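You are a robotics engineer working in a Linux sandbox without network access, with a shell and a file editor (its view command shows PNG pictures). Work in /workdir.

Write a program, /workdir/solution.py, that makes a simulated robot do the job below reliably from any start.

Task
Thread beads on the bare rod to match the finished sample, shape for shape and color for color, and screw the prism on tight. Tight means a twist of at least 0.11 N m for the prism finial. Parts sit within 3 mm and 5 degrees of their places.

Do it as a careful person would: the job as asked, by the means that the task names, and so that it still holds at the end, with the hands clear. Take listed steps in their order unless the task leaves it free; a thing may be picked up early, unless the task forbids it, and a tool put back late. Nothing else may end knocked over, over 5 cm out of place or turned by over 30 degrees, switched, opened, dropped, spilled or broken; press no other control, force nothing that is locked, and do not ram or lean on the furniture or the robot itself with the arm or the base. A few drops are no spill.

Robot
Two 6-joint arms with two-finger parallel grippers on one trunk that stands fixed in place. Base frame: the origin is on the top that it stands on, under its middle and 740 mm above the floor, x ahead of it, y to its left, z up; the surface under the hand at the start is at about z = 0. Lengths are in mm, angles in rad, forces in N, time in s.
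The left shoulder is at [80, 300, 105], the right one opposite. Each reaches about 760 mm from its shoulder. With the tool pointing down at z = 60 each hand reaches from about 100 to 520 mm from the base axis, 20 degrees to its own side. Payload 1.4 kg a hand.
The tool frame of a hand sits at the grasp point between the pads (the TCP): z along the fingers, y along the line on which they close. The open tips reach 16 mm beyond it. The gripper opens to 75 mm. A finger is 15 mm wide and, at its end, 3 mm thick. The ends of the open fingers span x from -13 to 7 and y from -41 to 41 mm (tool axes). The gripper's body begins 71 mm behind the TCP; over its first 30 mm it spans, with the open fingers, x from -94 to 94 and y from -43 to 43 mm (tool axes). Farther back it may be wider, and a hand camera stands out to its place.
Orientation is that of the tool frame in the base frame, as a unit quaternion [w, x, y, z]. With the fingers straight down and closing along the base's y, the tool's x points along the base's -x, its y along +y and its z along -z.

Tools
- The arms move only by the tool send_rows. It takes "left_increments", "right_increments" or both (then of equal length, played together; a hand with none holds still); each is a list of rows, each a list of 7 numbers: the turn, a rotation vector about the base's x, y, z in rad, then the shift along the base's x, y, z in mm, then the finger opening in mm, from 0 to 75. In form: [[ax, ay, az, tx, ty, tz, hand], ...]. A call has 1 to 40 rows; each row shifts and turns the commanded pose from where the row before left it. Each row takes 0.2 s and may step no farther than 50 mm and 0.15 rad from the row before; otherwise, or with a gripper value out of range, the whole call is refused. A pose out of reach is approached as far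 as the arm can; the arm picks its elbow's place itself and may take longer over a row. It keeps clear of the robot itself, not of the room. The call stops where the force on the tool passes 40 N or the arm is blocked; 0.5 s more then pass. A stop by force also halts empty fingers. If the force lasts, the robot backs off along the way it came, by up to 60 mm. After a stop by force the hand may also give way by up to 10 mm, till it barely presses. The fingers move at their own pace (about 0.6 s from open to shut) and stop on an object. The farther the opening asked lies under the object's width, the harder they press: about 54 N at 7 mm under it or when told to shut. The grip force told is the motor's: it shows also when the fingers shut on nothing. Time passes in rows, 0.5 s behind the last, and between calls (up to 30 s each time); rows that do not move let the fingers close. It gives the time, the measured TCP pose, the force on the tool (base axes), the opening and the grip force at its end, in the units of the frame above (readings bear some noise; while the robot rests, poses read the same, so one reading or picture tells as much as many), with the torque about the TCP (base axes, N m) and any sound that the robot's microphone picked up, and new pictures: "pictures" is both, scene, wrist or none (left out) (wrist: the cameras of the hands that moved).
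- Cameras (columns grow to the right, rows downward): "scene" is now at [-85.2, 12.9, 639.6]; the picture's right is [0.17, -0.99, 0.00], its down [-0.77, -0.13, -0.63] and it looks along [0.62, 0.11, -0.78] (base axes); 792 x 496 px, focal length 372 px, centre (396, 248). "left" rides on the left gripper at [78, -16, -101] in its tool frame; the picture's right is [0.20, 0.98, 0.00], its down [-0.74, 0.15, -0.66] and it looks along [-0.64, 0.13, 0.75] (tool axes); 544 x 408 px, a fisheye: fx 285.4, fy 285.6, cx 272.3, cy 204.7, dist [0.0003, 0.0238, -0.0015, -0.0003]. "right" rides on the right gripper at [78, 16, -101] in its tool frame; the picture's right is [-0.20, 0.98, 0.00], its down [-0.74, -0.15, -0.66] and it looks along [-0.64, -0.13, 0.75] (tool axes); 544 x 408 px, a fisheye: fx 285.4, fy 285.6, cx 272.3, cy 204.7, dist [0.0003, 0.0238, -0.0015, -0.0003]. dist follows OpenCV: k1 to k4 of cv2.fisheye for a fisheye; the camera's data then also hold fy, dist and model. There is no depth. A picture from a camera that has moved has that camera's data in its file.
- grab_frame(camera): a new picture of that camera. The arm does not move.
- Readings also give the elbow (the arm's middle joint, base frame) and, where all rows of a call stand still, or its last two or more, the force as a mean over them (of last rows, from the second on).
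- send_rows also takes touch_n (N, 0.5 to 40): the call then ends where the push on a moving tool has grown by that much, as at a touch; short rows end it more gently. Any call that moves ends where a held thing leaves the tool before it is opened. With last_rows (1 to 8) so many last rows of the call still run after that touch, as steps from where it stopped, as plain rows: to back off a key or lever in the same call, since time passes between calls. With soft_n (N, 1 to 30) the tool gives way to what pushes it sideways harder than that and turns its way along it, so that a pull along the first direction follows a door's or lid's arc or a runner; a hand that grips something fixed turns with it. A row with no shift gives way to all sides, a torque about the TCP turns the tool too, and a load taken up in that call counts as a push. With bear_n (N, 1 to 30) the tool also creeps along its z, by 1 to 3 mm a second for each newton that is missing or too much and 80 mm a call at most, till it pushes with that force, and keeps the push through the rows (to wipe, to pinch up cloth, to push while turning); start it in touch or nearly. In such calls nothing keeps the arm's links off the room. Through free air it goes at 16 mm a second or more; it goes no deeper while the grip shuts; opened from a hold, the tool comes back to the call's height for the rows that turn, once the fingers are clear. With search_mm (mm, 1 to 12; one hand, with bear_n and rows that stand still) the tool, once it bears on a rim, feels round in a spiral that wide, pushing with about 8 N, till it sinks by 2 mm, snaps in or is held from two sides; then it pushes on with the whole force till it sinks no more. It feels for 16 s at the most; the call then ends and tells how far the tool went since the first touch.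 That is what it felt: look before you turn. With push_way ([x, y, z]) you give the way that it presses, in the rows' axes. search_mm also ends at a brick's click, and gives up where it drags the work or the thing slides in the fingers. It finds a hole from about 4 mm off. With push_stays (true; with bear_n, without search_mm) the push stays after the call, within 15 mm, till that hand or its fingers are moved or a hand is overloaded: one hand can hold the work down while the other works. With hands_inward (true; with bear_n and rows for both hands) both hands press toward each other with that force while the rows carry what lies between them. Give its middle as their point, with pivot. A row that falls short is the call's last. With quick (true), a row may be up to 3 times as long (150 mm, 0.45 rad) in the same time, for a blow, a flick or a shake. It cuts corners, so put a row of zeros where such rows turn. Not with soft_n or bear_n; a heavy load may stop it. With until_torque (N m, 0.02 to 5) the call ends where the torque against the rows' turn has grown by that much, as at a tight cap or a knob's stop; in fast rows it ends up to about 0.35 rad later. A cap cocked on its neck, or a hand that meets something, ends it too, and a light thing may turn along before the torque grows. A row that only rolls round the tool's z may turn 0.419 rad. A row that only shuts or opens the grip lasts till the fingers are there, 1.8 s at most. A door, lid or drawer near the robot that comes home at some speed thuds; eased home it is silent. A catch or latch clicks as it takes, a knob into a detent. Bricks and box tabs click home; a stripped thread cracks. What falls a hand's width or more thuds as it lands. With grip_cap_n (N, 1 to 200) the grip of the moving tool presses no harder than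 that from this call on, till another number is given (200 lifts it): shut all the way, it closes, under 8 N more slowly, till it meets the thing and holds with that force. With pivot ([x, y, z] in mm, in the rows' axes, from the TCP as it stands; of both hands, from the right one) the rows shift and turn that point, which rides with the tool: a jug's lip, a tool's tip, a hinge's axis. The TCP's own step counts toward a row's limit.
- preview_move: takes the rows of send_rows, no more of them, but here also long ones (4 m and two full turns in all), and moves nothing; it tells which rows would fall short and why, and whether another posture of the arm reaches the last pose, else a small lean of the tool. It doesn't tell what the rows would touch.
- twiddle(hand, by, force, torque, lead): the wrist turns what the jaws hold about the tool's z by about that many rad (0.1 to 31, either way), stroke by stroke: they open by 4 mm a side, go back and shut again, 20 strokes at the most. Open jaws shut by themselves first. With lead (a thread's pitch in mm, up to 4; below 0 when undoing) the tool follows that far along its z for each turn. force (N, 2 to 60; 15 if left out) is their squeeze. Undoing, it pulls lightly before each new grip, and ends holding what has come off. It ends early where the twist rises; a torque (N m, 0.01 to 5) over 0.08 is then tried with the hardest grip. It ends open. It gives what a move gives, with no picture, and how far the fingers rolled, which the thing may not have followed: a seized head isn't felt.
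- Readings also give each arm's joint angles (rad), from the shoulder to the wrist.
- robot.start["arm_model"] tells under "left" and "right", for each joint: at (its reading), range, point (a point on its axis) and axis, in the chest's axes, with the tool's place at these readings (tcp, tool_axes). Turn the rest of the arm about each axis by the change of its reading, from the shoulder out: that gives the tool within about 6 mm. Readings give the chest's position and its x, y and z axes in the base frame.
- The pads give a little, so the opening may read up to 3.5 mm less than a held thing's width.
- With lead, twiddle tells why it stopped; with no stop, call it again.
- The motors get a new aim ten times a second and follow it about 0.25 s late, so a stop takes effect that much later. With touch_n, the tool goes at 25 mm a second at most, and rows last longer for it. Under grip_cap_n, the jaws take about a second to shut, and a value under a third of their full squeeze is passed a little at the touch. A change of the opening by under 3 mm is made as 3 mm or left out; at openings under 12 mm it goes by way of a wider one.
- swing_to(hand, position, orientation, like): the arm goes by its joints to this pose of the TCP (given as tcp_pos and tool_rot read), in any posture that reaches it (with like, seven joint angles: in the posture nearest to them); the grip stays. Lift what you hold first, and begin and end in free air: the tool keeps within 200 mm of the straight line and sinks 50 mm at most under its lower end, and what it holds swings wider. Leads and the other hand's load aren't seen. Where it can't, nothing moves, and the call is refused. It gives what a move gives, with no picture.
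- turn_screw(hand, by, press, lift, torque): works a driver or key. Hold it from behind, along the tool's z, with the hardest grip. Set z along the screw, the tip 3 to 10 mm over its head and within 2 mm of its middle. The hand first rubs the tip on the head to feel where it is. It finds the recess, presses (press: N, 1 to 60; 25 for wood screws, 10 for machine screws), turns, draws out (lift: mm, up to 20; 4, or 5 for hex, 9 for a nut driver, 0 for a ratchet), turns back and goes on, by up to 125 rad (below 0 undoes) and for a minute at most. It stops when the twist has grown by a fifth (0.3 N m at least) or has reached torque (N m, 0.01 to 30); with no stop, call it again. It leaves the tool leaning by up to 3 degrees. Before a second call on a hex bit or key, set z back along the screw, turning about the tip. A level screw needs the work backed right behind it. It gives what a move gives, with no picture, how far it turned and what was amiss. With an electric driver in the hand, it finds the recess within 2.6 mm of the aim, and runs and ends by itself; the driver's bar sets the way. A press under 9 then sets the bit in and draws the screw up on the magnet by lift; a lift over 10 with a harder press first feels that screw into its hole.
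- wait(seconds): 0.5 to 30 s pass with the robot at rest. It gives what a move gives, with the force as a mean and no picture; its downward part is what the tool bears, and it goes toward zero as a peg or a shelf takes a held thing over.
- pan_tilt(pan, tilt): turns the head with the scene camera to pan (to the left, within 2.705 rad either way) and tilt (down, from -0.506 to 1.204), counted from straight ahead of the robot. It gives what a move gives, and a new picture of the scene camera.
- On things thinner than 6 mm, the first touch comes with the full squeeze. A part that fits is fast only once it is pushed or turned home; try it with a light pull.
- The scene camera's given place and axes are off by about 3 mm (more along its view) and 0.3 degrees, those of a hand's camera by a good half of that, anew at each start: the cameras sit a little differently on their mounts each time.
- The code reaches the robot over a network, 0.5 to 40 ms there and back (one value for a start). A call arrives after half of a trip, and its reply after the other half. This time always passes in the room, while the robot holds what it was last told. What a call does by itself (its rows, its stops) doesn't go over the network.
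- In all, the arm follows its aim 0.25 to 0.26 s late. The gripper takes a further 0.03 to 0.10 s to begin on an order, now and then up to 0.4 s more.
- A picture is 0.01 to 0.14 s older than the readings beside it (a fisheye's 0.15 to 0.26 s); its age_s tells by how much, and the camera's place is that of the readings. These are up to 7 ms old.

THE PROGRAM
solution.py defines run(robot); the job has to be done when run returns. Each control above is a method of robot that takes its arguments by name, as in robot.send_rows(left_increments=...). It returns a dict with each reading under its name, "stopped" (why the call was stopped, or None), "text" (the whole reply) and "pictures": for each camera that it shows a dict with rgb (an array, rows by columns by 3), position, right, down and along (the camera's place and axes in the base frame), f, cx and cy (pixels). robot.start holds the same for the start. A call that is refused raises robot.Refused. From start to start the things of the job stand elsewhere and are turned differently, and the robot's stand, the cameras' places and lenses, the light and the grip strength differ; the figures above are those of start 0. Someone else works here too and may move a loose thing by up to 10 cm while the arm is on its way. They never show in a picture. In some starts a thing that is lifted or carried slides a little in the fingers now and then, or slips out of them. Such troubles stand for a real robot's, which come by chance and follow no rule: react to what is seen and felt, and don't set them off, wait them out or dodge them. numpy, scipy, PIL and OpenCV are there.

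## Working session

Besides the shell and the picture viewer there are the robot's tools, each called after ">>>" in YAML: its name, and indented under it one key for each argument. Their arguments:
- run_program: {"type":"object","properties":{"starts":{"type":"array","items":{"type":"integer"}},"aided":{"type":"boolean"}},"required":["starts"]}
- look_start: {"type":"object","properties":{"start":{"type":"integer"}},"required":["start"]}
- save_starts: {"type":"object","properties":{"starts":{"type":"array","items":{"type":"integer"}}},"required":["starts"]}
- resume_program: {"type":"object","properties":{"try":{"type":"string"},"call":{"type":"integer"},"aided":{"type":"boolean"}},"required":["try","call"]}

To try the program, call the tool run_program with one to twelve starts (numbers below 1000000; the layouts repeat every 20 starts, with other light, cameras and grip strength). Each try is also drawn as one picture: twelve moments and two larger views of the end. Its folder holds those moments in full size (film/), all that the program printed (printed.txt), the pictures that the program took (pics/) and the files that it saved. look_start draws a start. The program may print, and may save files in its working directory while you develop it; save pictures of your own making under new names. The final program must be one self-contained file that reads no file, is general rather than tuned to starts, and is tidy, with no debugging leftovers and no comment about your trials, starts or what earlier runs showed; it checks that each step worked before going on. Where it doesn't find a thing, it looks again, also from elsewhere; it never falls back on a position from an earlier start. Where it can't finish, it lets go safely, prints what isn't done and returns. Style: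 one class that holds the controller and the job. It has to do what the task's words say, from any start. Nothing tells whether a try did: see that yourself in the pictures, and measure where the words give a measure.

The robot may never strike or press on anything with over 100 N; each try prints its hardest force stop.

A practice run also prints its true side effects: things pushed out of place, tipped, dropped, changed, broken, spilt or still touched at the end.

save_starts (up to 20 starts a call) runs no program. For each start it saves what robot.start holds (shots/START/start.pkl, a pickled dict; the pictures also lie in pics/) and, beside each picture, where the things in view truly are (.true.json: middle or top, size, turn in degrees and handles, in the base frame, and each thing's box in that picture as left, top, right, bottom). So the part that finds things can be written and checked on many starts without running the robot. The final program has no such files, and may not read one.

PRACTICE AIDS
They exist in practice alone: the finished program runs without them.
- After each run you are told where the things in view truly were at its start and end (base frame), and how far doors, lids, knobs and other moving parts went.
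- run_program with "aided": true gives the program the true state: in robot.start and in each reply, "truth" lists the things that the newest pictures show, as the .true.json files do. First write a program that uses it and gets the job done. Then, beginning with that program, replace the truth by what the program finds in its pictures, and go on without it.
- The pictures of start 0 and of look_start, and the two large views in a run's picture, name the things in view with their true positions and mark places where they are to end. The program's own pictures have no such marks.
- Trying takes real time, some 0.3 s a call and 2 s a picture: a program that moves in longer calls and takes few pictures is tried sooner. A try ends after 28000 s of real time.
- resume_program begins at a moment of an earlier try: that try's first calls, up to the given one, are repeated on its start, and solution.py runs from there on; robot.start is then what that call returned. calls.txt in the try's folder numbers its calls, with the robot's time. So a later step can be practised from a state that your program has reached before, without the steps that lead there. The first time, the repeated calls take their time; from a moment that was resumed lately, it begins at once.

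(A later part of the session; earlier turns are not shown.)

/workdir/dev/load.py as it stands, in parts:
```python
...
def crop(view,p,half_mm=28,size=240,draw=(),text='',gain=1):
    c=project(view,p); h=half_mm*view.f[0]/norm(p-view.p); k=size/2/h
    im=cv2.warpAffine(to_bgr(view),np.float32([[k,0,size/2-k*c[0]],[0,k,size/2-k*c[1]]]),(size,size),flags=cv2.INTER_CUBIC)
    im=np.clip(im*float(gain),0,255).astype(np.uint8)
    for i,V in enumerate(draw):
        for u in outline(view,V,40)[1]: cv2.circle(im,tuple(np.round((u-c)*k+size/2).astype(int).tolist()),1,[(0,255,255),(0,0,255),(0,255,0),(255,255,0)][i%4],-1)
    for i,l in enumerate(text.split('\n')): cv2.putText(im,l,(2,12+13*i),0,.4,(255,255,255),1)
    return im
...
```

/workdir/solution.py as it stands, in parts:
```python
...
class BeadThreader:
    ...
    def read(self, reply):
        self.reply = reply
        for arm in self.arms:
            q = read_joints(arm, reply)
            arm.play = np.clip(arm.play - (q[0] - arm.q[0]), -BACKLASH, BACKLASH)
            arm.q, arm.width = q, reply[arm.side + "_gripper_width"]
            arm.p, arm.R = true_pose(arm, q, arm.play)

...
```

>>> run_program:
  starts: [37001,38003,39004,40008,41011,42012,43015,44016,45005,46013,47010,48018]
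  aided: false

```text
start 37001: the program ran to its end; ended at 1559 s after 945 calls; force stops 0; side effects: none; picture: runs/061_start37001/film.png
truly, at the start (base frame, mm): marble foot middle [320.0, 7.0, 132.0], turned 105.0 degrees; flat onyx bead middle [90.0, -16.0, 7.0], turned 111.0 degrees; round amethyst bead middle [444.0, -17.0, 14.0], turned -84.0 degrees; flat moonstone bead middle [152.0, -75.0, 7.0], turned 88.0 degrees; faceted lapis bead middle [327.0, 127.0, 13.0], turned -99.0 degrees; cube amber bead middle [178.0, 270.0, 11.0], turned 0.0 degrees; barrel jade bead middle [501.0, -88.0, 13.0], turned 143.0 degrees; flat moonstone bead middle [188.0, 65.0, 7.0], turned 52.0 degrees; round rose quartz bead middle [207.0, -68.0, 14.0], turned -72.0 degrees; cube lapis bead middle [229.0, 235.0, 11.0], turned 100.0 degrees; faceted amethyst bead middle [336.0, -185.0, 13.0], turned -52.0 degrees; prism finial middle [269.0, -212.0, 17.0], turned 91.0 degrees; medium ring cone middle [262.0, -405.0, 34.0], turned -90.0 degrees; round jade bead middle [354.0, -118.0, 14.0], turned -154.0 degrees; square post middle [342.0, -470.0, 14.0], turned 4.0 degrees; barrel amber bead middle [273.0, 139.0, 13.0], turned -53.0 degrees
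truly, at the end (base frame, mm): marble foot middle [322.0, 9.0, 132.0], turned 102.0 degrees; flat onyx bead middle [322.0, 9.0, 43.0], turned 23.0 degrees; round amethyst bead middle [322.0, 9.0, 64.0], turned -131.0 degrees; flat moonstone bead middle [322.0, 9.0, 85.0], turned 118.0 degrees; faceted lapis bead middle [322.0, 9.0, 105.0], turned -120.0 degrees; cube amber bead middle [322.0, 9.0, 128.0], turned -9.0 degrees; barrel jade bead middle [321.0, 9.0, 152.0], turned 145.0 degrees; flat moonstone bead middle [321.0, 9.0, 172.0], turned 36.0 degrees; round rose quartz bead middle [322.0, 9.0, 193.0], turned -50.0 degrees; cube lapis bead middle [322.0, 9.0, 218.0], turned 91.0 degrees; faceted amethyst bead middle [322.0, 9.0, 241.0], turned -22.0 degrees; prism finial middle [322.0, 9.0, 284.0], turned 168.0 degrees; medium ring cone middle [262.0, -405.0, 34.0], turned -90.0 degrees; square post middle [342.0, -470.0, 14.0], turned 4.0 degrees; short ring cone middle [267.0, -472.0, 26.0], turned -90.0 degrees; bangle bar middle [422.0, -510.0, 23.0], turned -88.0 degrees
The sample, from the bottom: flat black, round violet, flat white, faceted blue, cube amber, barrel green, flat white, round pink, cube blue, faceted violet.
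Done: the beads match the sample and the prism is screwed on tight.

start 38003: the program ran to its end; ended at 1581 s after 953 calls; force stops 0; side effects: none; picture: runs/061_start38003/film.png
truly, at the start (base frame, mm): marble foot middle [148.0, -76.0, 132.0], turned -122.0 degrees; flat onyx bead middle [297.0, -125.0, 7.0], turned -151.0 degrees; round amethyst bead middle [400.0, -21.0, 14.0], turned -104.0 degrees; flat moonstone bead middle [336.0, -192.0, 7.0], turned 161.0 degrees; faceted lapis bead middle [283.0, -52.0, 13.0], turned -147.0 degrees; cube amber bead middle [214.0, 136.0, 11.0], turned 67.0 degrees; barrel jade bead middle [215.0, -225.0, 13.0], turned -120.0 degrees; flat moonstone bead middle [358.0, 108.0, 7.0], turned 10.0 degrees; round rose quartz bead middle [318.0, -439.0, 14.0], turned -131.0 degrees; cube lapis bead middle [147.0, 166.0, 11.0], turned -18.0 degrees; faceted amethyst bead middle [361.0, -117.0, 13.0], turned 29.0 degrees; prism finial middle [307.0, -310.0, 17.0], turned 31.0 degrees; round jade bead middle [404.0, -218.0, 14.0], turned -154.0 degrees; finished sample middle [487.0, 93.0, 158.0], turned -70.0 degrees; medium ring cone middle [312.0, -505.0, 34.0], turned -90.0 degrees; supply carton middle [657.0, 340.0, 40.0], turned -86.0 degrees
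truly, at the end (base frame, mm): marble foot middle [148.0, -76.0, 132.0], turned -122.0 degrees; flat onyx bead middle [149.0, -76.0, 43.0], turned -155.0 degrees; round amethyst bead middle [148.0, -76.0, 64.0], turned -137.0 degrees; flat moonstone bead middle [148.0, -76.0, 172.0], turned 160.0 degrees; faceted lapis bead middle [148.0, -76.0, 105.0], turned -125.0 degrees; cube amber bead middle [148.0, -76.0, 128.0], turned -18.0 degrees; barrel jade bead middle [149.0, -76.0, 152.0], turned -57.0 degrees; flat moonstone bead middle [149.0, -76.0, 85.0], turned -12.0 degrees; round rose quartz bead middle [148.0, -76.0, 193.0], turned 34.0 degrees; cube lapis bead middle [148.0, -76.0, 218.0], turned 16.0 degrees; faceted amethyst bead middle [148.0, -76.0, 241.0], turned -41.0 degrees; prism finial middle [148.0, -76.0, 284.0], turned 125.0 degrees; medium ring cone middle [312.0, -505.0, 34.0], turned -90.0 degrees; medium ring cone middle [242.0, -540.0, 34.0], turned -90.0 degrees
The sample, from the bottom: flat black, round violet, flat white, faceted blue, cube amber, barrel green, flat white, round pink, cube blue, faceted violet.
Done: the beads match the sample and the prism is screwed on tight.

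start 39004: the program ran to its end; ended at 1713 s after 1072 calls; force stops 0; side effects: none; picture: runs/061_start39004/film.png
truly, at the start (base frame, mm): marble foot middle [290.0, -175.0, 132.0], turned 107.0 degrees; flat onyx bead middle [410.0, -40.0, 7.0], turned 56.0 degrees; round amethyst bead middle [439.0, 22.0, 14.0], turned 81.0 degrees; flat moonstone bead middle [293.0, -295.0, 7.0], turned -119.0 degrees; faceted lapis bead middle [222.0, -68.0, 13.0], turned -173.0 degrees; cube amber bead middle [304.0, 114.0, 11.0], turned 74.0 degrees; barrel jade bead middle [409.0, -123.0, 13.0], turned -3.0 degrees; flat moonstone bead middle [92.0, 158.0, 7.0], turned 125.0 degrees; round rose quartz bead middle [287.0, -366.0, 14.0], turned 112.0 degrees; cube lapis bead middle [298.0, 186.0, 11.0], turned -75.0 degrees; faceted amethyst bead middle [119.0, -97.0, 13.0], turned 128.0 degrees; prism finial middle [382.0, -298.0, 17.0], turned -167.0 degrees; round jade bead middle [404.0, -218.0, 14.0], turned -154.0 degrees; medium ring cone middle [312.0, -505.0, 34.0], turned -90.0 degrees; supply carton middle [657.0, 340.0, 40.0], turned -86.0 degrees; barrel amber bead middle [323.0, 39.0, 13.0], turned -53.0 degrees
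truly, at the end (base frame, mm): marble foot middle [289.0, -175.0, 132.0], turned 107.0 degrees; flat onyx bead middle [289.0, -175.0, 43.0], turned 83.0 degrees; round amethyst bead middle [289.0, -175.0, 64.0], turned 83.0 degrees; flat moonstone bead middle [289.0, -175.0, 85.0], turned -152.0 degrees; faceted lapis bead middle [289.0, -175.0, 105.0], turned -174.0 degrees; cube amber bead middle [290.0, -175.0, 128.0], turned 74.0 degrees; barrel jade bead middle [290.0, -175.0, 152.0], turned -81.0 degrees; flat moonstone bead middle [290.0, -175.0, 172.0], turned 51.0 degrees; round rose quartz bead middle [290.0, -175.0, 193.0], turned 101.0 degrees; cube lapis bead middle [289.0, -176.0, 218.0], turned -108.0 degrees; faceted amethyst bead middle [289.0, -175.0, 241.0], turned 5.0 degrees; prism finial middle [289.0, -175.0, 284.0], turned 166.0 degrees; medium ring cone middle [312.0, -505.0, 34.0], turned -90.0 degrees; medium ring cone middle [242.0, -540.0, 34.0], turned -90.0 degrees; short ring cone middle [317.0, -572.0, 26.0], turned -90.0 degrees
The sample, from the bottom: flat black, round violet, flat white, faceted blue, cube amber, barrel green, flat white, round pink, cube blue, faceted violet.
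A setback: the flat white bead would not go on the rod.
Done: the beads match the sample and the prism is screwed on tight.

start 40008: the program ran to its end; ended at 1512 s after 908 calls; force stops 0; side effects: none; picture: runs/061_start40008/film.png
truly, at the start (base frame, mm): marble foot middle [373.0, 61.0, 132.0], turned 127.0 degrees; flat onyx bead middle [332.0, -142.0, 7.0], turned 48.0 degrees; round amethyst bead middle [242.0, 104.0, 14.0], turned -98.0 degrees; flat moonstone bead middle [357.0, -217.0, 7.0], turned 103.0 degrees; faceted lapis bead middle [187.0, 78.0, 13.0], turned 171.0 degrees; cube amber bead middle [357.0, 350.0, 11.0], turned 12.0 degrees; barrel jade bead middle [517.0, 24.0, 13.0], turned -49.0 degrees; flat moonstone bead middle [261.0, 221.0, 7.0], turned 101.0 degrees; round rose quartz bead middle [212.0, -186.0, 14.0], turned -148.0 degrees; cube lapis bead middle [400.0, 269.0, 11.0], turned 19.0 degrees; faceted amethyst bead middle [130.0, -35.0, 13.0], turned -125.0 degrees; prism finial middle [111.0, 45.0, 17.0], turned 89.0 degrees; medium ring cone middle [312.0, -355.0, 34.0], turned -90.0 degrees; finished sample middle [526.0, 240.0, 158.0], turned -61.0 degrees; square post middle [392.0, -420.0, 14.0], turned 4.0 degrees; barrel amber bead middle [323.0, 189.0, 13.0], turned -53.0 degrees
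truly, at the end (base frame, mm): marble foot middle [375.0, 65.0, 132.0], turned 123.0 degrees; flat onyx bead middle [374.0, 65.0, 43.0], turned 70.0 degrees; round amethyst bead middle [374.0, 64.0, 64.0], turned -60.0 degrees; flat moonstone bead middle [374.0, 65.0, 172.0], turned 116.0 degrees; faceted lapis bead middle [375.0, 65.0, 105.0], turned -103.0 degrees; cube amber bead middle [374.0, 65.0, 128.0], turned 4.0 degrees; barrel jade bead middle [374.0, 65.0, 152.0], turned -27.0 degrees; flat moonstone bead middle [375.0, 65.0, 85.0], turned 147.0 degrees; round rose quartz bead middle [374.0, 64.0, 193.0], turned -142.0 degrees; cube lapis bead middle [374.0, 65.0, 218.0], turned 2.0 degrees; faceted amethyst bead middle [375.0, 64.0, 241.0], turned -65.0 degrees; prism finial middle [375.0, 65.0, 284.0], turned 57.0 degrees; medium ring cone middle [312.0, -355.0, 34.0], turned -90.0 degrees; tall ring cone middle [242.0, -460.0, 42.0], turned -90.0 degrees; short ring cone middle [317.0, -422.0, 26.0], turned -90.0 degrees; medium ring cone middle [242.0, -390.0, 34.0], turned -90.0 degrees
The sample, from the bottom: flat black, round violet, flat white, faceted blue, cube amber, barrel green, flat white, round pink, cube blue, faceted violet.
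Done: the beads match the sample and the prism is screwed on tight.

start 41011: the program ran to its end; ended at 1660 s after 966 calls; force stops 0; side effects: none; picture: runs/061_start41011/film.png
truly, at the start (base frame, mm): marble foot middle [304.0, 40.0, 132.0], turned 76.0 degrees; flat onyx bead middle [277.0, -143.0, 7.0], turned 17.0 degrees; round amethyst bead middle [309.0, -72.0, 14.0], turned -19.0 degrees; flat moonstone bead middle [513.0, -116.0, 7.0], turned -136.0 degrees; faceted lapis bead middle [477.0, 29.0, 13.0], turned 10.0 degrees; cube amber bead middle [386.0, 329.0, 11.0], turned 19.0 degrees; barrel jade bead middle [343.0, -126.0, 13.0], turned 30.0 degrees; flat moonstone bead middle [164.0, 124.0, 7.0], turned -158.0 degrees; round rose quartz bead middle [356.0, -211.0, 14.0], turned -91.0 degrees; cube lapis bead middle [322.0, 235.0, 11.0], turned 95.0 degrees; faceted amethyst bead middle [108.0, 28.0, 13.0], turned -48.0 degrees; prism finial middle [178.0, 312.0, 17.0], turned 47.0 degrees; finished sample middle [472.0, 174.0, 158.0], turned -55.0 degrees; medium ring cone middle [312.0, -405.0, 34.0], turned -90.0 degrees; barrel amber bead middle [323.0, 139.0, 13.0], turned -53.0 degrees; square post middle [392.0, -470.0, 14.0], turned 4.0 degrees
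truly, at the end (base frame, mm): marble foot middle [311.0, 44.0, 132.0], turned 67.0 degrees; flat onyx bead middle [311.0, 44.0, 43.0], turned 18.0 degrees; round amethyst bead middle [310.0, 44.0, 64.0], turned 16.0 degrees; flat moonstone bead middle [310.0, 44.0, 172.0], turned -114.0 degrees; faceted lapis bead middle [310.0, 44.0, 105.0], turned 14.0 degrees; cube amber bead middle [311.0, 43.0, 128.0], turned -12.0 degrees; barrel jade bead middle [311.0, 44.0, 152.0], turned 37.0 degrees; flat moonstone bead middle [310.0, 44.0, 85.0], turned 159.0 degrees; round rose quartz bead middle [311.0, 44.0, 193.0], turned -88.0 degrees; cube lapis bead middle [311.0, 44.0, 218.0], turned 88.0 degrees; faceted amethyst bead middle [311.0, 44.0, 241.0], turned -115.0 degrees; prism finial middle [311.0, 44.0, 284.0], turned 55.0 degrees; medium ring cone middle [312.0, -405.0, 34.0], turned -90.0 degrees; medium ring cone middle [242.0, -440.0, 34.0], turned -90.0 degrees; short ring cone middle [317.0, -472.0, 26.0], turned -90.0 degrees; tall ring cone middle [242.0, -510.0, 42.0], turned -90.0 degrees
The sample, from the bottom: flat black, round violet, flat white, faceted blue, cube amber, barrel green, flat white, round pink, cube blue, faceted violet.
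Done: the beads match the sample and the prism is screwed on tight.

start 42012: the program ran to its end; ended at 1633 s after 1009 calls; force stops 0; side effects: none; picture: runs/061_start42012/film.png
truly, at the start (base frame, mm): marble foot middle [217.0, -109.0, 132.0], turned 109.0 degrees; flat onyx bead middle [390.0, -187.0, 7.0], turned -1.0 degrees; round amethyst bead middle [331.0, -69.0, 14.0], turned -163.0 degrees; flat moonstone bead middle [149.0, -246.0, 7.0], turned -45.0 degrees; faceted lapis bead middle [162.0, 133.0, 13.0], turned 87.0 degrees; cube amber bead middle [353.0, 20.0, 11.0], turned 53.0 degrees; barrel jade bead middle [106.0, -179.0, 13.0], turned 2.0 degrees; flat moonstone bead middle [166.0, 71.0, 7.0], turned -69.0 degrees; round rose quartz bead middle [30.0, -123.0, 14.0], turned -63.0 degrees; cube lapis bead middle [102.0, 35.0, 11.0], turned 124.0 degrees; faceted amethyst bead middle [237.0, -255.0, 13.0], turned -100.0 degrees; prism finial middle [273.0, 124.0, 17.0], turned 161.0 degrees; round jade bead middle [304.0, -218.0, 14.0], turned -154.0 degrees; supply carton middle [557.0, 340.0, 40.0], turned -86.0 degrees; finished sample middle [501.0, 42.0, 158.0], turned -79.0 degrees; medium ring cone middle [212.0, -505.0, 34.0], turned -90.0 degrees
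truly, at the end (base frame, mm): marble foot middle [217.0, -109.0, 132.0], turned 108.0 degrees; flat onyx bead middle [217.0, -109.0, 43.0], turned 31.0 degrees; round amethyst bead middle [217.0, -109.0, 64.0], turned 161.0 degrees; flat moonstone bead middle [217.0, -109.0, 172.0], turned 59.0 degrees; faceted lapis bead middle [217.0, -109.0, 105.0], turned 22.0 degrees; cube amber bead middle [217.0, -109.0, 128.0], turned -18.0 degrees; barrel jade bead middle [217.0, -109.0, 152.0], turned 49.0 degrees; flat moonstone bead middle [217.0, -109.0, 85.0], turned -80.0 degrees; round rose quartz bead middle [217.0, -109.0, 193.0], turned 12.0 degrees; cube lapis bead middle [217.0, -109.0, 218.0], turned 160.0 degrees; faceted amethyst bead middle [217.0, -109.0, 241.0], turned -133.0 degrees; prism finial middle [217.0, -109.0, 284.0], turned 30.0 degrees; medium ring cone middle [212.0, -505.0, 34.0], turned -90.0 degrees
The sample, from the bottom: flat black, round violet, flat white, faceted blue, cube amber, barrel green, flat white, round pink, cube blue, faceted violet.
Done: the beads match the sample and the prism is screwed on tight.

start 43015: the program ran to its end; ended at 1651 s after 948 calls; force stops 0; side effects: none; picture: runs/061_start43015/film.png
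truly, at the start (base frame, mm): marble foot middle [332.0, 10.0, 132.0], turned -90.0 degrees; flat onyx bead middle [291.0, -91.0, 7.0], turned -110.0 degrees; round amethyst bead middle [426.0, 256.0, 14.0], turned 152.0 degrees; flat moonstone bead middle [314.0, -186.0, 7.0], turned 91.0 degrees; faceted lapis bead middle [267.0, 143.0, 13.0], turned -61.0 degrees; cube amber bead middle [224.0, -100.0, 11.0], turned 139.0 degrees; barrel jade bead middle [521.0, -157.0, 13.0], turned -96.0 degrees; flat moonstone bead middle [458.0, 111.0, 7.0], turned 43.0 degrees; round rose quartz bead middle [131.0, -85.0, 14.0], turned -21.0 degrees; cube lapis bead middle [269.0, 279.0, 11.0], turned -121.0 degrees; faceted amethyst bead middle [484.0, -17.0, 13.0], turned 87.0 degrees; prism finial middle [158.0, 92.0, 17.0], turned -17.0 degrees; medium ring cone middle [312.0, -405.0, 34.0], turned -90.0 degrees; barrel amber bead middle [323.0, 139.0, 13.0], turned -53.0 degrees; square post middle [392.0, -470.0, 14.0], turned 4.0 degrees; round jade bead middle [404.0, -118.0, 14.0], turned -154.0 degrees
truly, at the end (base frame, mm): marble foot middle [334.0, 11.0, 132.0], turned -93.0 degrees; flat onyx bead middle [334.0, 11.0, 43.0], turned -100.0 degrees; round amethyst bead middle [334.0, 11.0, 64.0], turned 160.0 degrees; flat moonstone bead middle [334.0, 12.0, 85.0], turned 129.0 degrees; faceted lapis bead middle [334.0, 12.0, 105.0], turned -26.0 degrees; cube amber bead middle [334.0, 12.0, 128.0], turned 176.0 degrees; barrel jade bead middle [334.0, 12.0, 152.0], turned -103.0 degrees; flat moonstone bead middle [335.0, 11.0, 172.0], turned 33.0 degrees; round rose quartz bead middle [334.0, 12.0, 193.0], turned -156.0 degrees; cube lapis bead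 middle [334.0, 12.0, 218.0], turned -95.0 degrees; faceted amethyst bead middle [334.0, 12.0, 241.0], turned 107.0 degrees; prism finial middle [334.0, 11.0, 284.0], turned 149.0 degrees; medium ring cone middle [312.0, -405.0, 34.0], turned -90.0 degrees; medium ring cone middle [242.0, -440.0, 34.0], turned -90.0 degrees; short ring cone middle [317.0, -472.0, 26.0], turned -90.0 degrees; tall ring cone middle [242.0, -510.0, 42.0], turned -90.0 degrees
The sample, from the bottom: flat black, round violet, flat white, faceted blue, cube amber, barrel green, flat white, round pink, cube blue, faceted violet.
A setback: the round violet bead left the fingers.
A setback: the round pink bead left the fingers.
Done: the beads match the sample and the prism is screwed on tight.

start 44016: the program ran to its end; ended at 1668 s after 1026 calls; force stops 0; side effects: none; picture: runs/061_start44016/film.png
truly, at the start (base frame, mm): marble foot middle [310.0, -33.0, 132.0], turned -89.0 degrees; flat onyx bead middle [139.0, 126.0, 7.0], turned -69.0 degrees; round amethyst bead middle [260.0, 185.0, 14.0], turned 143.0 degrees; flat moonstone bead middle [306.0, -139.0, 7.0], turned -55.0 degrees; faceted lapis bead middle [469.0, 319.0, 13.0], turned -155.0 degrees; cube amber bead middle [154.0, -29.0, 11.0], turned 22.0 degrees; barrel jade bead middle [472.0, -55.0, 13.0], turned 10.0 degrees; flat moonstone bead middle [236.0, 127.0, 7.0], turned -84.0 degrees; round rose quartz bead middle [134.0, 44.0, 14.0], turned -47.0 degrees; cube lapis bead middle [248.0, 249.0, 11.0], turned -62.0 degrees; faceted amethyst bead middle [416.0, -6.0, 13.0], turned -72.0 degrees; prism finial middle [87.0, -174.0, 17.0], turned 3.0 degrees; medium ring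 cone middle [312.0, -405.0, 34.0], turned -90.0 degrees; finished sample middle [491.0, 144.0, 158.0], turned -125.0 degrees; barrel amber bead middle [323.0, 139.0, 13.0], turned -53.0 degrees; square post middle [392.0, -470.0, 14.0], turned 4.0 degrees
truly, at the end (base frame, mm): marble foot middle [312.0, -32.0, 132.0], turned -91.0 degrees; flat onyx bead middle [311.0, -32.0, 43.0], turned -84.0 degrees; round amethyst bead middle [312.0, -33.0, 64.0], turned 124.0 degrees; flat moonstone bead middle [311.0, -32.0, 85.0], turned -69.0 degrees; faceted lapis bead middle [311.0, -32.0, 105.0], turned 148.0 degrees; cube amber bead middle [312.0, -33.0, 128.0], turned 52.0 degrees; barrel jade bead middle [312.0, -32.0, 152.0], turned -22.0 degrees; flat moonstone bead middle [312.0, -33.0, 172.0], turned -162.0 degrees; round rose quartz bead middle [312.0, -32.0, 193.0], turned -176.0 degrees; cube lapis bead middle [312.0, -32.0, 218.0], turned -90.0 degrees; faceted amethyst bead middle [312.0, -33.0, 241.0], turned -80.0 degrees; prism finial middle [312.0, -32.0, 284.0], turned 175.0 degrees; medium ring cone middle [312.0, -405.0, 34.0], turned -90.0 degrees; medium ring cone middle [242.0, -440.0, 34.0], turned -90.0 degrees; short ring cone middle [317.0, -472.0, 26.0], turned -90.0 degrees; square post middle [392.0, -470.0, 14.0], turned 4.0 degrees
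The sample, from the bottom: flat black, round violet, flat white, faceted blue, cube amber, barrel green, flat white, round pink, cube blue, faceted violet.
A setback: the round pink bead left the fingers.
Done: the beads match the sample and the prism is screwed on tight.

start 45005: the program ran to its end; ended at 1583 s after 985 calls; force stops 0; side effects: none; picture: runs/061_start45005/film.png
truly, at the start (base frame, mm): marble foot middle [378.0, -172.0, 132.0], turned 58.0 degrees; flat onyx bead middle [140.0, -85.0, 7.0], turned -12.0 degrees; round amethyst bead middle [138.0, -11.0, 14.0], turned 180.0 degrees; flat moonstone bead middle [162.0, 80.0, 7.0], turned -27.0 degrees; faceted lapis bead middle [283.0, 51.0, 13.0], turned 7.0 degrees; cube amber bead middle [80.0, 132.0, 11.0], turned -69.0 degrees; barrel jade bead middle [251.0, -48.0, 13.0], turned -105.0 degrees; flat moonstone bead middle [193.0, 294.0, 7.0], turned -167.0 degrees; round rose quartz bead middle [441.0, 57.0, 14.0], turned 110.0 degrees; cube lapis bead middle [324.0, 375.0, 11.0], turned -159.0 degrees; faceted amethyst bead middle [348.0, 61.0, 13.0], turned 140.0 degrees; prism finial middle [370.0, 206.0, 17.0], turned -75.0 degrees; bangle bar middle [372.0, -410.0, 23.0], turned -88.0 degrees; square post middle [292.0, -370.0, 14.0], turned 4.0 degrees; finished sample middle [514.0, 173.0, 158.0], turned -108.0 degrees; barrel amber bead middle [223.0, 239.0, 13.0], turned -53.0 degrees
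truly, at the end (base frame, mm): marble foot middle [370.0, -172.0, 132.0], turned 50.0 degrees; flat onyx bead middle [370.0, -171.0, 43.0], turned -129.0 degrees; round amethyst bead middle [370.0, -172.0, 64.0], turned 106.0 degrees; flat moonstone bead middle [370.0, -171.0, 85.0], turned -84.0 degrees; faceted lapis bead middle [370.0, -171.0, 105.0], turned -10.0 degrees; cube amber bead middle [370.0, -171.0, 128.0], turned 144.0 degrees; barrel jade bead middle [370.0, -171.0, 152.0], turned -132.0 degrees; flat moonstone bead middle [370.0, -171.0, 172.0], turned 135.0 degrees; round rose quartz bead middle [370.0, -171.0, 193.0], turned 62.0 degrees; cube lapis bead middle [370.0, -171.0, 218.0], turned 144.0 degrees; faceted amethyst bead middle [370.0, -171.0, 241.0], turned 79.0 degrees; prism finial middle [370.0, -172.0, 284.0], turned 30.0 degrees; bangle bar middle [372.0, -410.0, 23.0], turned -88.0 degrees; square post middle [292.0, -370.0, 14.0], turned 4.0 degrees; short ring cone middle [217.0, -372.0, 26.0], turned -90.0 degrees; short ring cone middle [212.0, -440.0, 26.0], turned -90.0 degrees
The sample, from the bottom: flat black, round violet, flat white, faceted blue, cube amber, barrel green, flat white, round pink, cube blue, faceted violet.
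A setback: the cube blue bead left the fingers.
Done: the beads match the sample and the prism is screwed on tight.

start 46013: the program ran to its end; ended at 1604 s after 1012 calls; force stops 0; side effects: none; picture: runs/061_start46013/film.png
truly, at the start (base frame, mm): marble foot middle [347.0, 4.0, 132.0], turned -68.0 degrees; flat onyx bead middle [185.0, 51.0, 7.0], turned -51.0 degrees; round amethyst bead middle [236.0, 133.0, 14.0], turned -32.0 degrees; flat moonstone bead middle [205.0, -130.0, 7.0], turned 59.0 degrees; faceted lapis bead middle [475.0, 82.0, 13.0], turned 167.0 degrees; cube amber bead middle [468.0, 145.0, 11.0], turned 53.0 degrees; barrel jade bead middle [245.0, -38.0, 13.0], turned -10.0 degrees; flat moonstone bead middle [364.0, 210.0, 7.0], turned -98.0 degrees; round rose quartz bead middle [119.0, -13.0, 14.0], turned 101.0 degrees; cube lapis bead middle [136.0, 197.0, 11.0], turned 31.0 degrees; faceted amethyst bead middle [539.0, -73.0, 13.0], turned -84.0 degrees; prism finial middle [130.0, -163.0, 17.0], turned -85.0 degrees; medium ring cone middle [312.0, -405.0, 34.0], turned -90.0 degrees; barrel amber bead middle [323.0, 139.0, 13.0], turned -53.0 degrees; square post middle [392.0, -470.0, 14.0], turned 4.0 degrees; round jade bead middle [404.0, -118.0, 14.0], turned -154.0 degrees
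truly, at the end (base frame, mm): marble foot middle [347.0, 3.0, 132.0], turned -68.0 degrees; flat onyx bead middle [348.0, 3.0, 43.0], turned -76.0 degrees; round amethyst bead middle [347.0, 3.0, 64.0], turned -45.0 degrees; flat moonstone bead middle [347.0, 3.0, 172.0], turned 104.0 degrees; faceted lapis bead middle [347.0, 4.0, 105.0], turned -157.0 degrees; cube amber bead middle [347.0, 3.0, 128.0], turned 88.0 degrees; barrel jade bead middle [348.0, 3.0, 152.0], turned 11.0 degrees; flat moonstone bead middle [347.0, 3.0, 85.0], turned -100.0 degrees; round rose quartz bead middle [347.0, 4.0, 193.0], turned 135.0 degrees; cube lapis bead middle [347.0, 3.0, 218.0], turned -1.0 degrees; faceted amethyst bead middle [347.0, 3.0, 241.0], turned 65.0 degrees; prism finial middle [347.0, 3.0, 284.0], turned 140.0 degrees; medium ring cone middle [312.0, -405.0, 34.0], turned -90.0 degrees; medium ring cone middle [242.0, -440.0, 34.0], turned -90.0 degrees; short ring cone middle [317.0, -472.0, 26.0], turned -90.0 degrees; square post middle [392.0, -470.0, 14.0], turned 4.0 degrees
The sample, from the bottom: flat black, round violet, flat white, faceted blue, cube amber, barrel green, flat white, round pink, cube blue, faceted violet.
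A setback: the faceted violet bead left the fingers.
Done: the beads match the sample and the prism is screwed on tight.

start 47010: the program ran to its end; ended at 1654 s after 1044 calls; force stops 0; side effects: none; picture: runs/061_start47010/film.png
truly, at the start (base frame, mm): marble foot middle [323.0, 370.0, 132.0], turned -25.0 degrees; flat onyx bead middle [154.0, -254.0, 7.0], turned -44.0 degrees; round amethyst bead middle [282.0, -109.0, 14.0], turned -164.0 degrees; flat moonstone bead middle [479.0, -122.0, 7.0], turned -12.0 degrees; faceted lapis bead middle [203.0, 179.0, 13.0], turned 92.0 degrees; cube amber bead middle [187.0, 93.0, 11.0], turned 107.0 degrees; barrel jade bead middle [151.0, -62.0, 13.0], turned -30.0 degrees; flat moonstone bead middle [61.0, 155.0, 7.0], turned 158.0 degrees; round rose quartz bead middle [497.0, -30.0, 14.0], turned 78.0 degrees; cube lapis bead middle [354.0, 144.0, 11.0], turned -3.0 degrees; faceted amethyst bead middle [205.0, -90.0, 13.0], turned -3.0 degrees; prism finial middle [245.0, -1.0, 17.0], turned -53.0 degrees; square post middle [342.0, -420.0, 14.0], turned 4.0 degrees; medium ring cone middle [262.0, -355.0, 34.0], turned -90.0 degrees; barrel amber bead middle [273.0, 189.0, 13.0], turned -53.0 degrees; bangle bar middle [422.0, -460.0, 23.0], turned -88.0 degrees
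truly, at the end (base frame, mm): marble foot middle [319.0, 373.0, 132.0], turned -32.0 degrees; flat onyx bead middle [319.0, 373.0, 43.0], turned 89.0 degrees; round amethyst bead middle [319.0, 372.0, 64.0], turned -63.0 degrees; flat moonstone bead middle [319.0, 372.0, 85.0], turned 44.0 degrees; faceted lapis bead middle [319.0, 372.0, 105.0], turned 70.0 degrees; cube amber bead middle [319.0, 373.0, 128.0], turned -129.0 degrees; barrel jade bead middle [318.0, 373.0, 152.0], turned 50.0 degrees; flat moonstone bead middle [319.0, 373.0, 172.0], turned -21.0 degrees; round rose quartz bead middle [319.0, 373.0, 193.0], turned 121.0 degrees; cube lapis bead middle [319.0, 373.0, 218.0], turned 49.0 degrees; faceted amethyst bead middle [319.0, 373.0, 241.0], turned 70.0 degrees; prism finial middle [319.0, 373.0, 284.0], turned -171.0 degrees; medium ring cone middle [262.0, -355.0, 34.0], turned -90.0 degrees; square post middle [342.0, -420.0, 14.0], turned 4.0 degrees; short ring cone middle [267.0, -422.0, 26.0], turned -90.0 degrees; bangle bar middle [422.0, -460.0, 23.0], turned -88.0 degrees
The sample, from the bottom: flat black, round violet, flat white, faceted blue, cube amber, barrel green, flat white, round pink, cube blue, faceted violet.
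A setback: the round violet bead left the fingers.
Done: the beads match the sample and the prism is screwed on tight.

start 48018: the program ran to its end; ended at 1689 s after 1195 calls; force stops 0; side effects: none; picture: runs/061_start48018/film.png
truly, at the start (base frame, mm): marble foot middle [284.0, 7.0, 132.0], turned -63.0 degrees; flat onyx bead middle [303.0, -204.0, 7.0], turned -79.0 degrees; round amethyst bead middle [503.0, 378.0, 14.0], turned 1.0 degrees; flat moonstone bead middle [151.0, 32.0, 7.0], turned 55.0 degrees; cube amber bead middle [191.0, 159.0, 11.0], turned 87.0 degrees; barrel jade bead middle [317.0, 130.0, 13.0], turned 64.0 degrees; flat moonstone bead middle [281.0, 309.0, 7.0], turned 141.0 degrees; round rose quartz bead middle [477.0, -145.0, 14.0], turned -166.0 degrees; cube lapis bead middle [377.0, 358.0, 11.0], turned -175.0 degrees; faceted amethyst bead middle [118.0, -157.0, 13.0], turned 122.0 degrees; prism finial middle [398.0, 78.0, 17.0], turned -96.0 degrees; square post middle [392.0, -370.0, 14.0], turned 4.0 degrees; medium ring cone middle [312.0, -305.0, 34.0], turned -90.0 degrees; barrel amber bead middle [323.0, 239.0, 13.0], turned -53.0 degrees; short ring cone middle [317.0, -372.0, 26.0], turned -90.0 degrees; bangle bar middle [472.0, -410.0, 23.0], turned -88.0 degrees
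truly, at the end (base frame, mm): marble foot middle [282.0, 8.0, 132.0], turned -66.0 degrees; flat onyx bead middle [282.0, 9.0, 43.0], turned -79.0 degrees; round amethyst bead middle [282.0, 8.0, 64.0], turned -76.0 degrees; flat moonstone bead middle [282.0, 9.0, 85.0], turned 26.0 degrees; faceted lapis bead middle [283.0, 8.0, 105.0], turned -157.0 degrees; cube amber bead middle [283.0, 8.0, 128.0], turned 91.0 degrees; barrel jade bead middle [283.0, 8.0, 152.0], turned 53.0 degrees; flat moonstone bead middle [283.0, 8.0, 172.0], turned 117.0 degrees; round rose quartz bead middle [283.0, 8.0, 193.0], turned -77.0 degrees; cube lapis bead middle [283.0, 8.0, 218.0], turned 169.0 degrees; faceted amethyst bead middle [283.0, 9.0, 241.0], turned -34.0 degrees; prism finial middle [282.0, 8.0, 284.0], turned 60.0 degrees; tall ring cone middle [242.0, -410.0, 42.0], turned -90.0 degrees; short ring cone middle [317.0, -372.0, 26.0], turned -90.0 degrees; short ring cone middle [312.0, -440.0, 26.0], turned -90.0 degrees; medium ring cone middle [312.0, -305.0, 34.0], turned -90.0 degrees
The sample, from the bottom: flat black, round violet, flat white, faceted blue, cube amber, barrel green, flat white, round pink, cube blue, faceted violet.
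A setback: the faceted violet bead left the fingers.
Done: the beads match the sample and the prism is screwed on tight.
```

```bash
cd /workdir; md5sum solution.py final_v4.py runs/061_start48018/solution.py; awk 'length>120' solution.py; grep -c '^class' solution.py; wc -l solution.py; grep -n "open(\|pickle\|truth\|imwrite\|imread\|^import\|^from" solution.py; grep -n "#" solution.py | grep -v -- "-----"; python3 - <<'E'
import ast,re,glob
from PIL import Image,ImageDraw
s=open('solution.py').read(); t=ast.parse(s)
names=[n.name for n in ast.walk(t) if isinstance(n,ast.FunctionDef)]+[x.id for n in t.body if isinstance(n,ast.Assign) for g in n.targets for x in ast.walk(g) if isinstance(x,ast.Name)]
print('unused',[n for n in names if len(re.findall(r'\b'+n+r'\b',s))<2])
F=sorted(glob.glob('runs/061_*/film.png')); S=Image.new('RGB',(4*480,3*300))
for i,f in enumerate(F):
    im=Image.open(f).crop((960,400,1280,600)).resize((480,300),Image.LANCZOS); ImageDraw.Draw(im).text((4,285),f.split('/')[1],fill='yellow'); S.paste(im,(i%4*480,i//4*300))
S.save('tmp/ends61.png')
E
grep -H setback runs/061_*/printed.txt
```

```text
1c0a902769a51527cc5eb1d4c73b6995  solution.py
1c0a902769a51527cc5eb1d4c73b6995  final_v4.py
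1c0a902769a51527cc5eb1d4c73b6995  runs/061_start48018/solution.py
1
1932 solution.py
5:from functools import lru_cache
6:from types import SimpleNamespace
8:import cv2
9:import numpy as np
10:from scipy.optimize import linear_sum_assignment
11:from scipy.spatial.transform import Rotation
88:# What parts an arm's true pose from its readings: joint offsets (6), shift (3) and tilt (2) of the frame that it
89:# works in, shift (3) and turn (3) of its camera on the mount, and sag under its own weight (7).
379:# Balls (x, y, z, radius) in the tool's axes; a finger's y counts from its pad.
385:# Each ball on the links: its place along the joints, how far it stands out along the fifth axis, its radius.
unused ['__init__']
runs/061_start39004/printed.txt:A setback: the flat white bead would not go on the rod.
runs/061_start43015/printed.txt:A setback: the round violet bead left the fingers.
runs/061_start43015/printed.txt:A setback: the round pink bead left the fingers.
runs/061_start44016/printed.txt:A setback: the round pink bead left the fingers.
runs/061_start45005/printed.txt:A setback: the cube blue bead left the fingers.
runs/061_start46013/printed.txt:A setback: the faceted violet bead left the fingers.
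runs/061_start47010/printed.txt:A setback: the round violet bead left the fingers.
runs/061_start48018/printed.txt:A setback: the faceted violet bead left the fingers.
```

View /workdir/tmp/ends61.png

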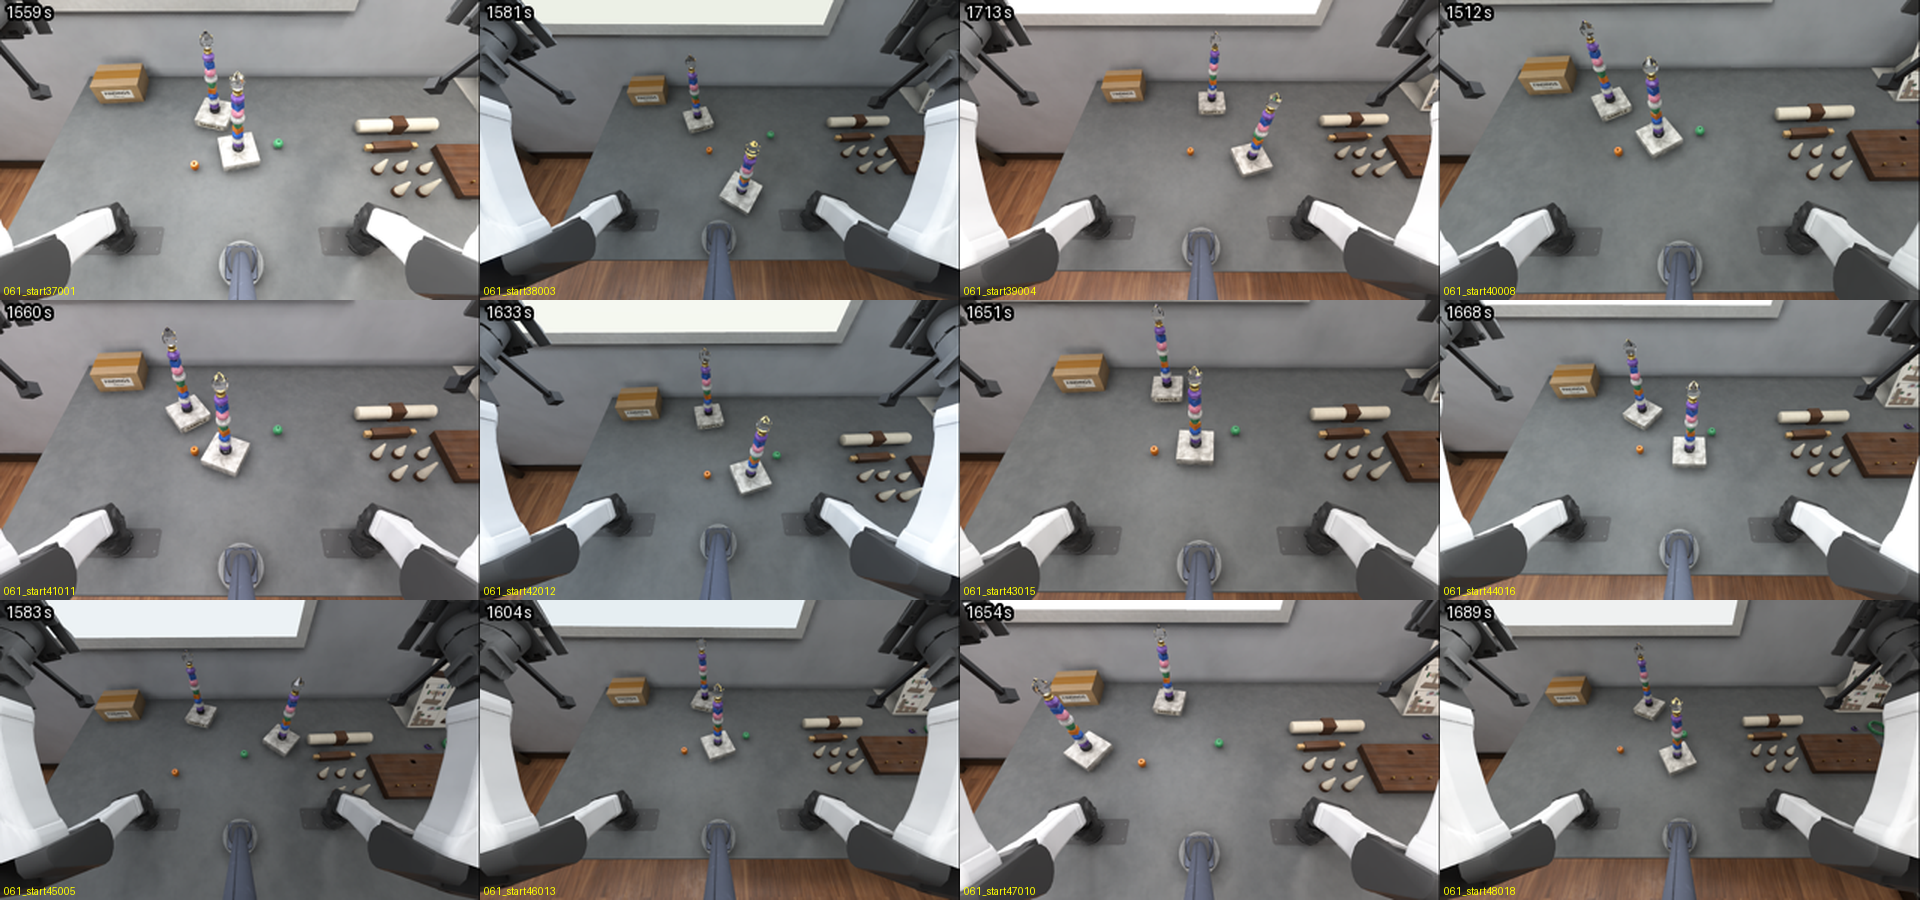

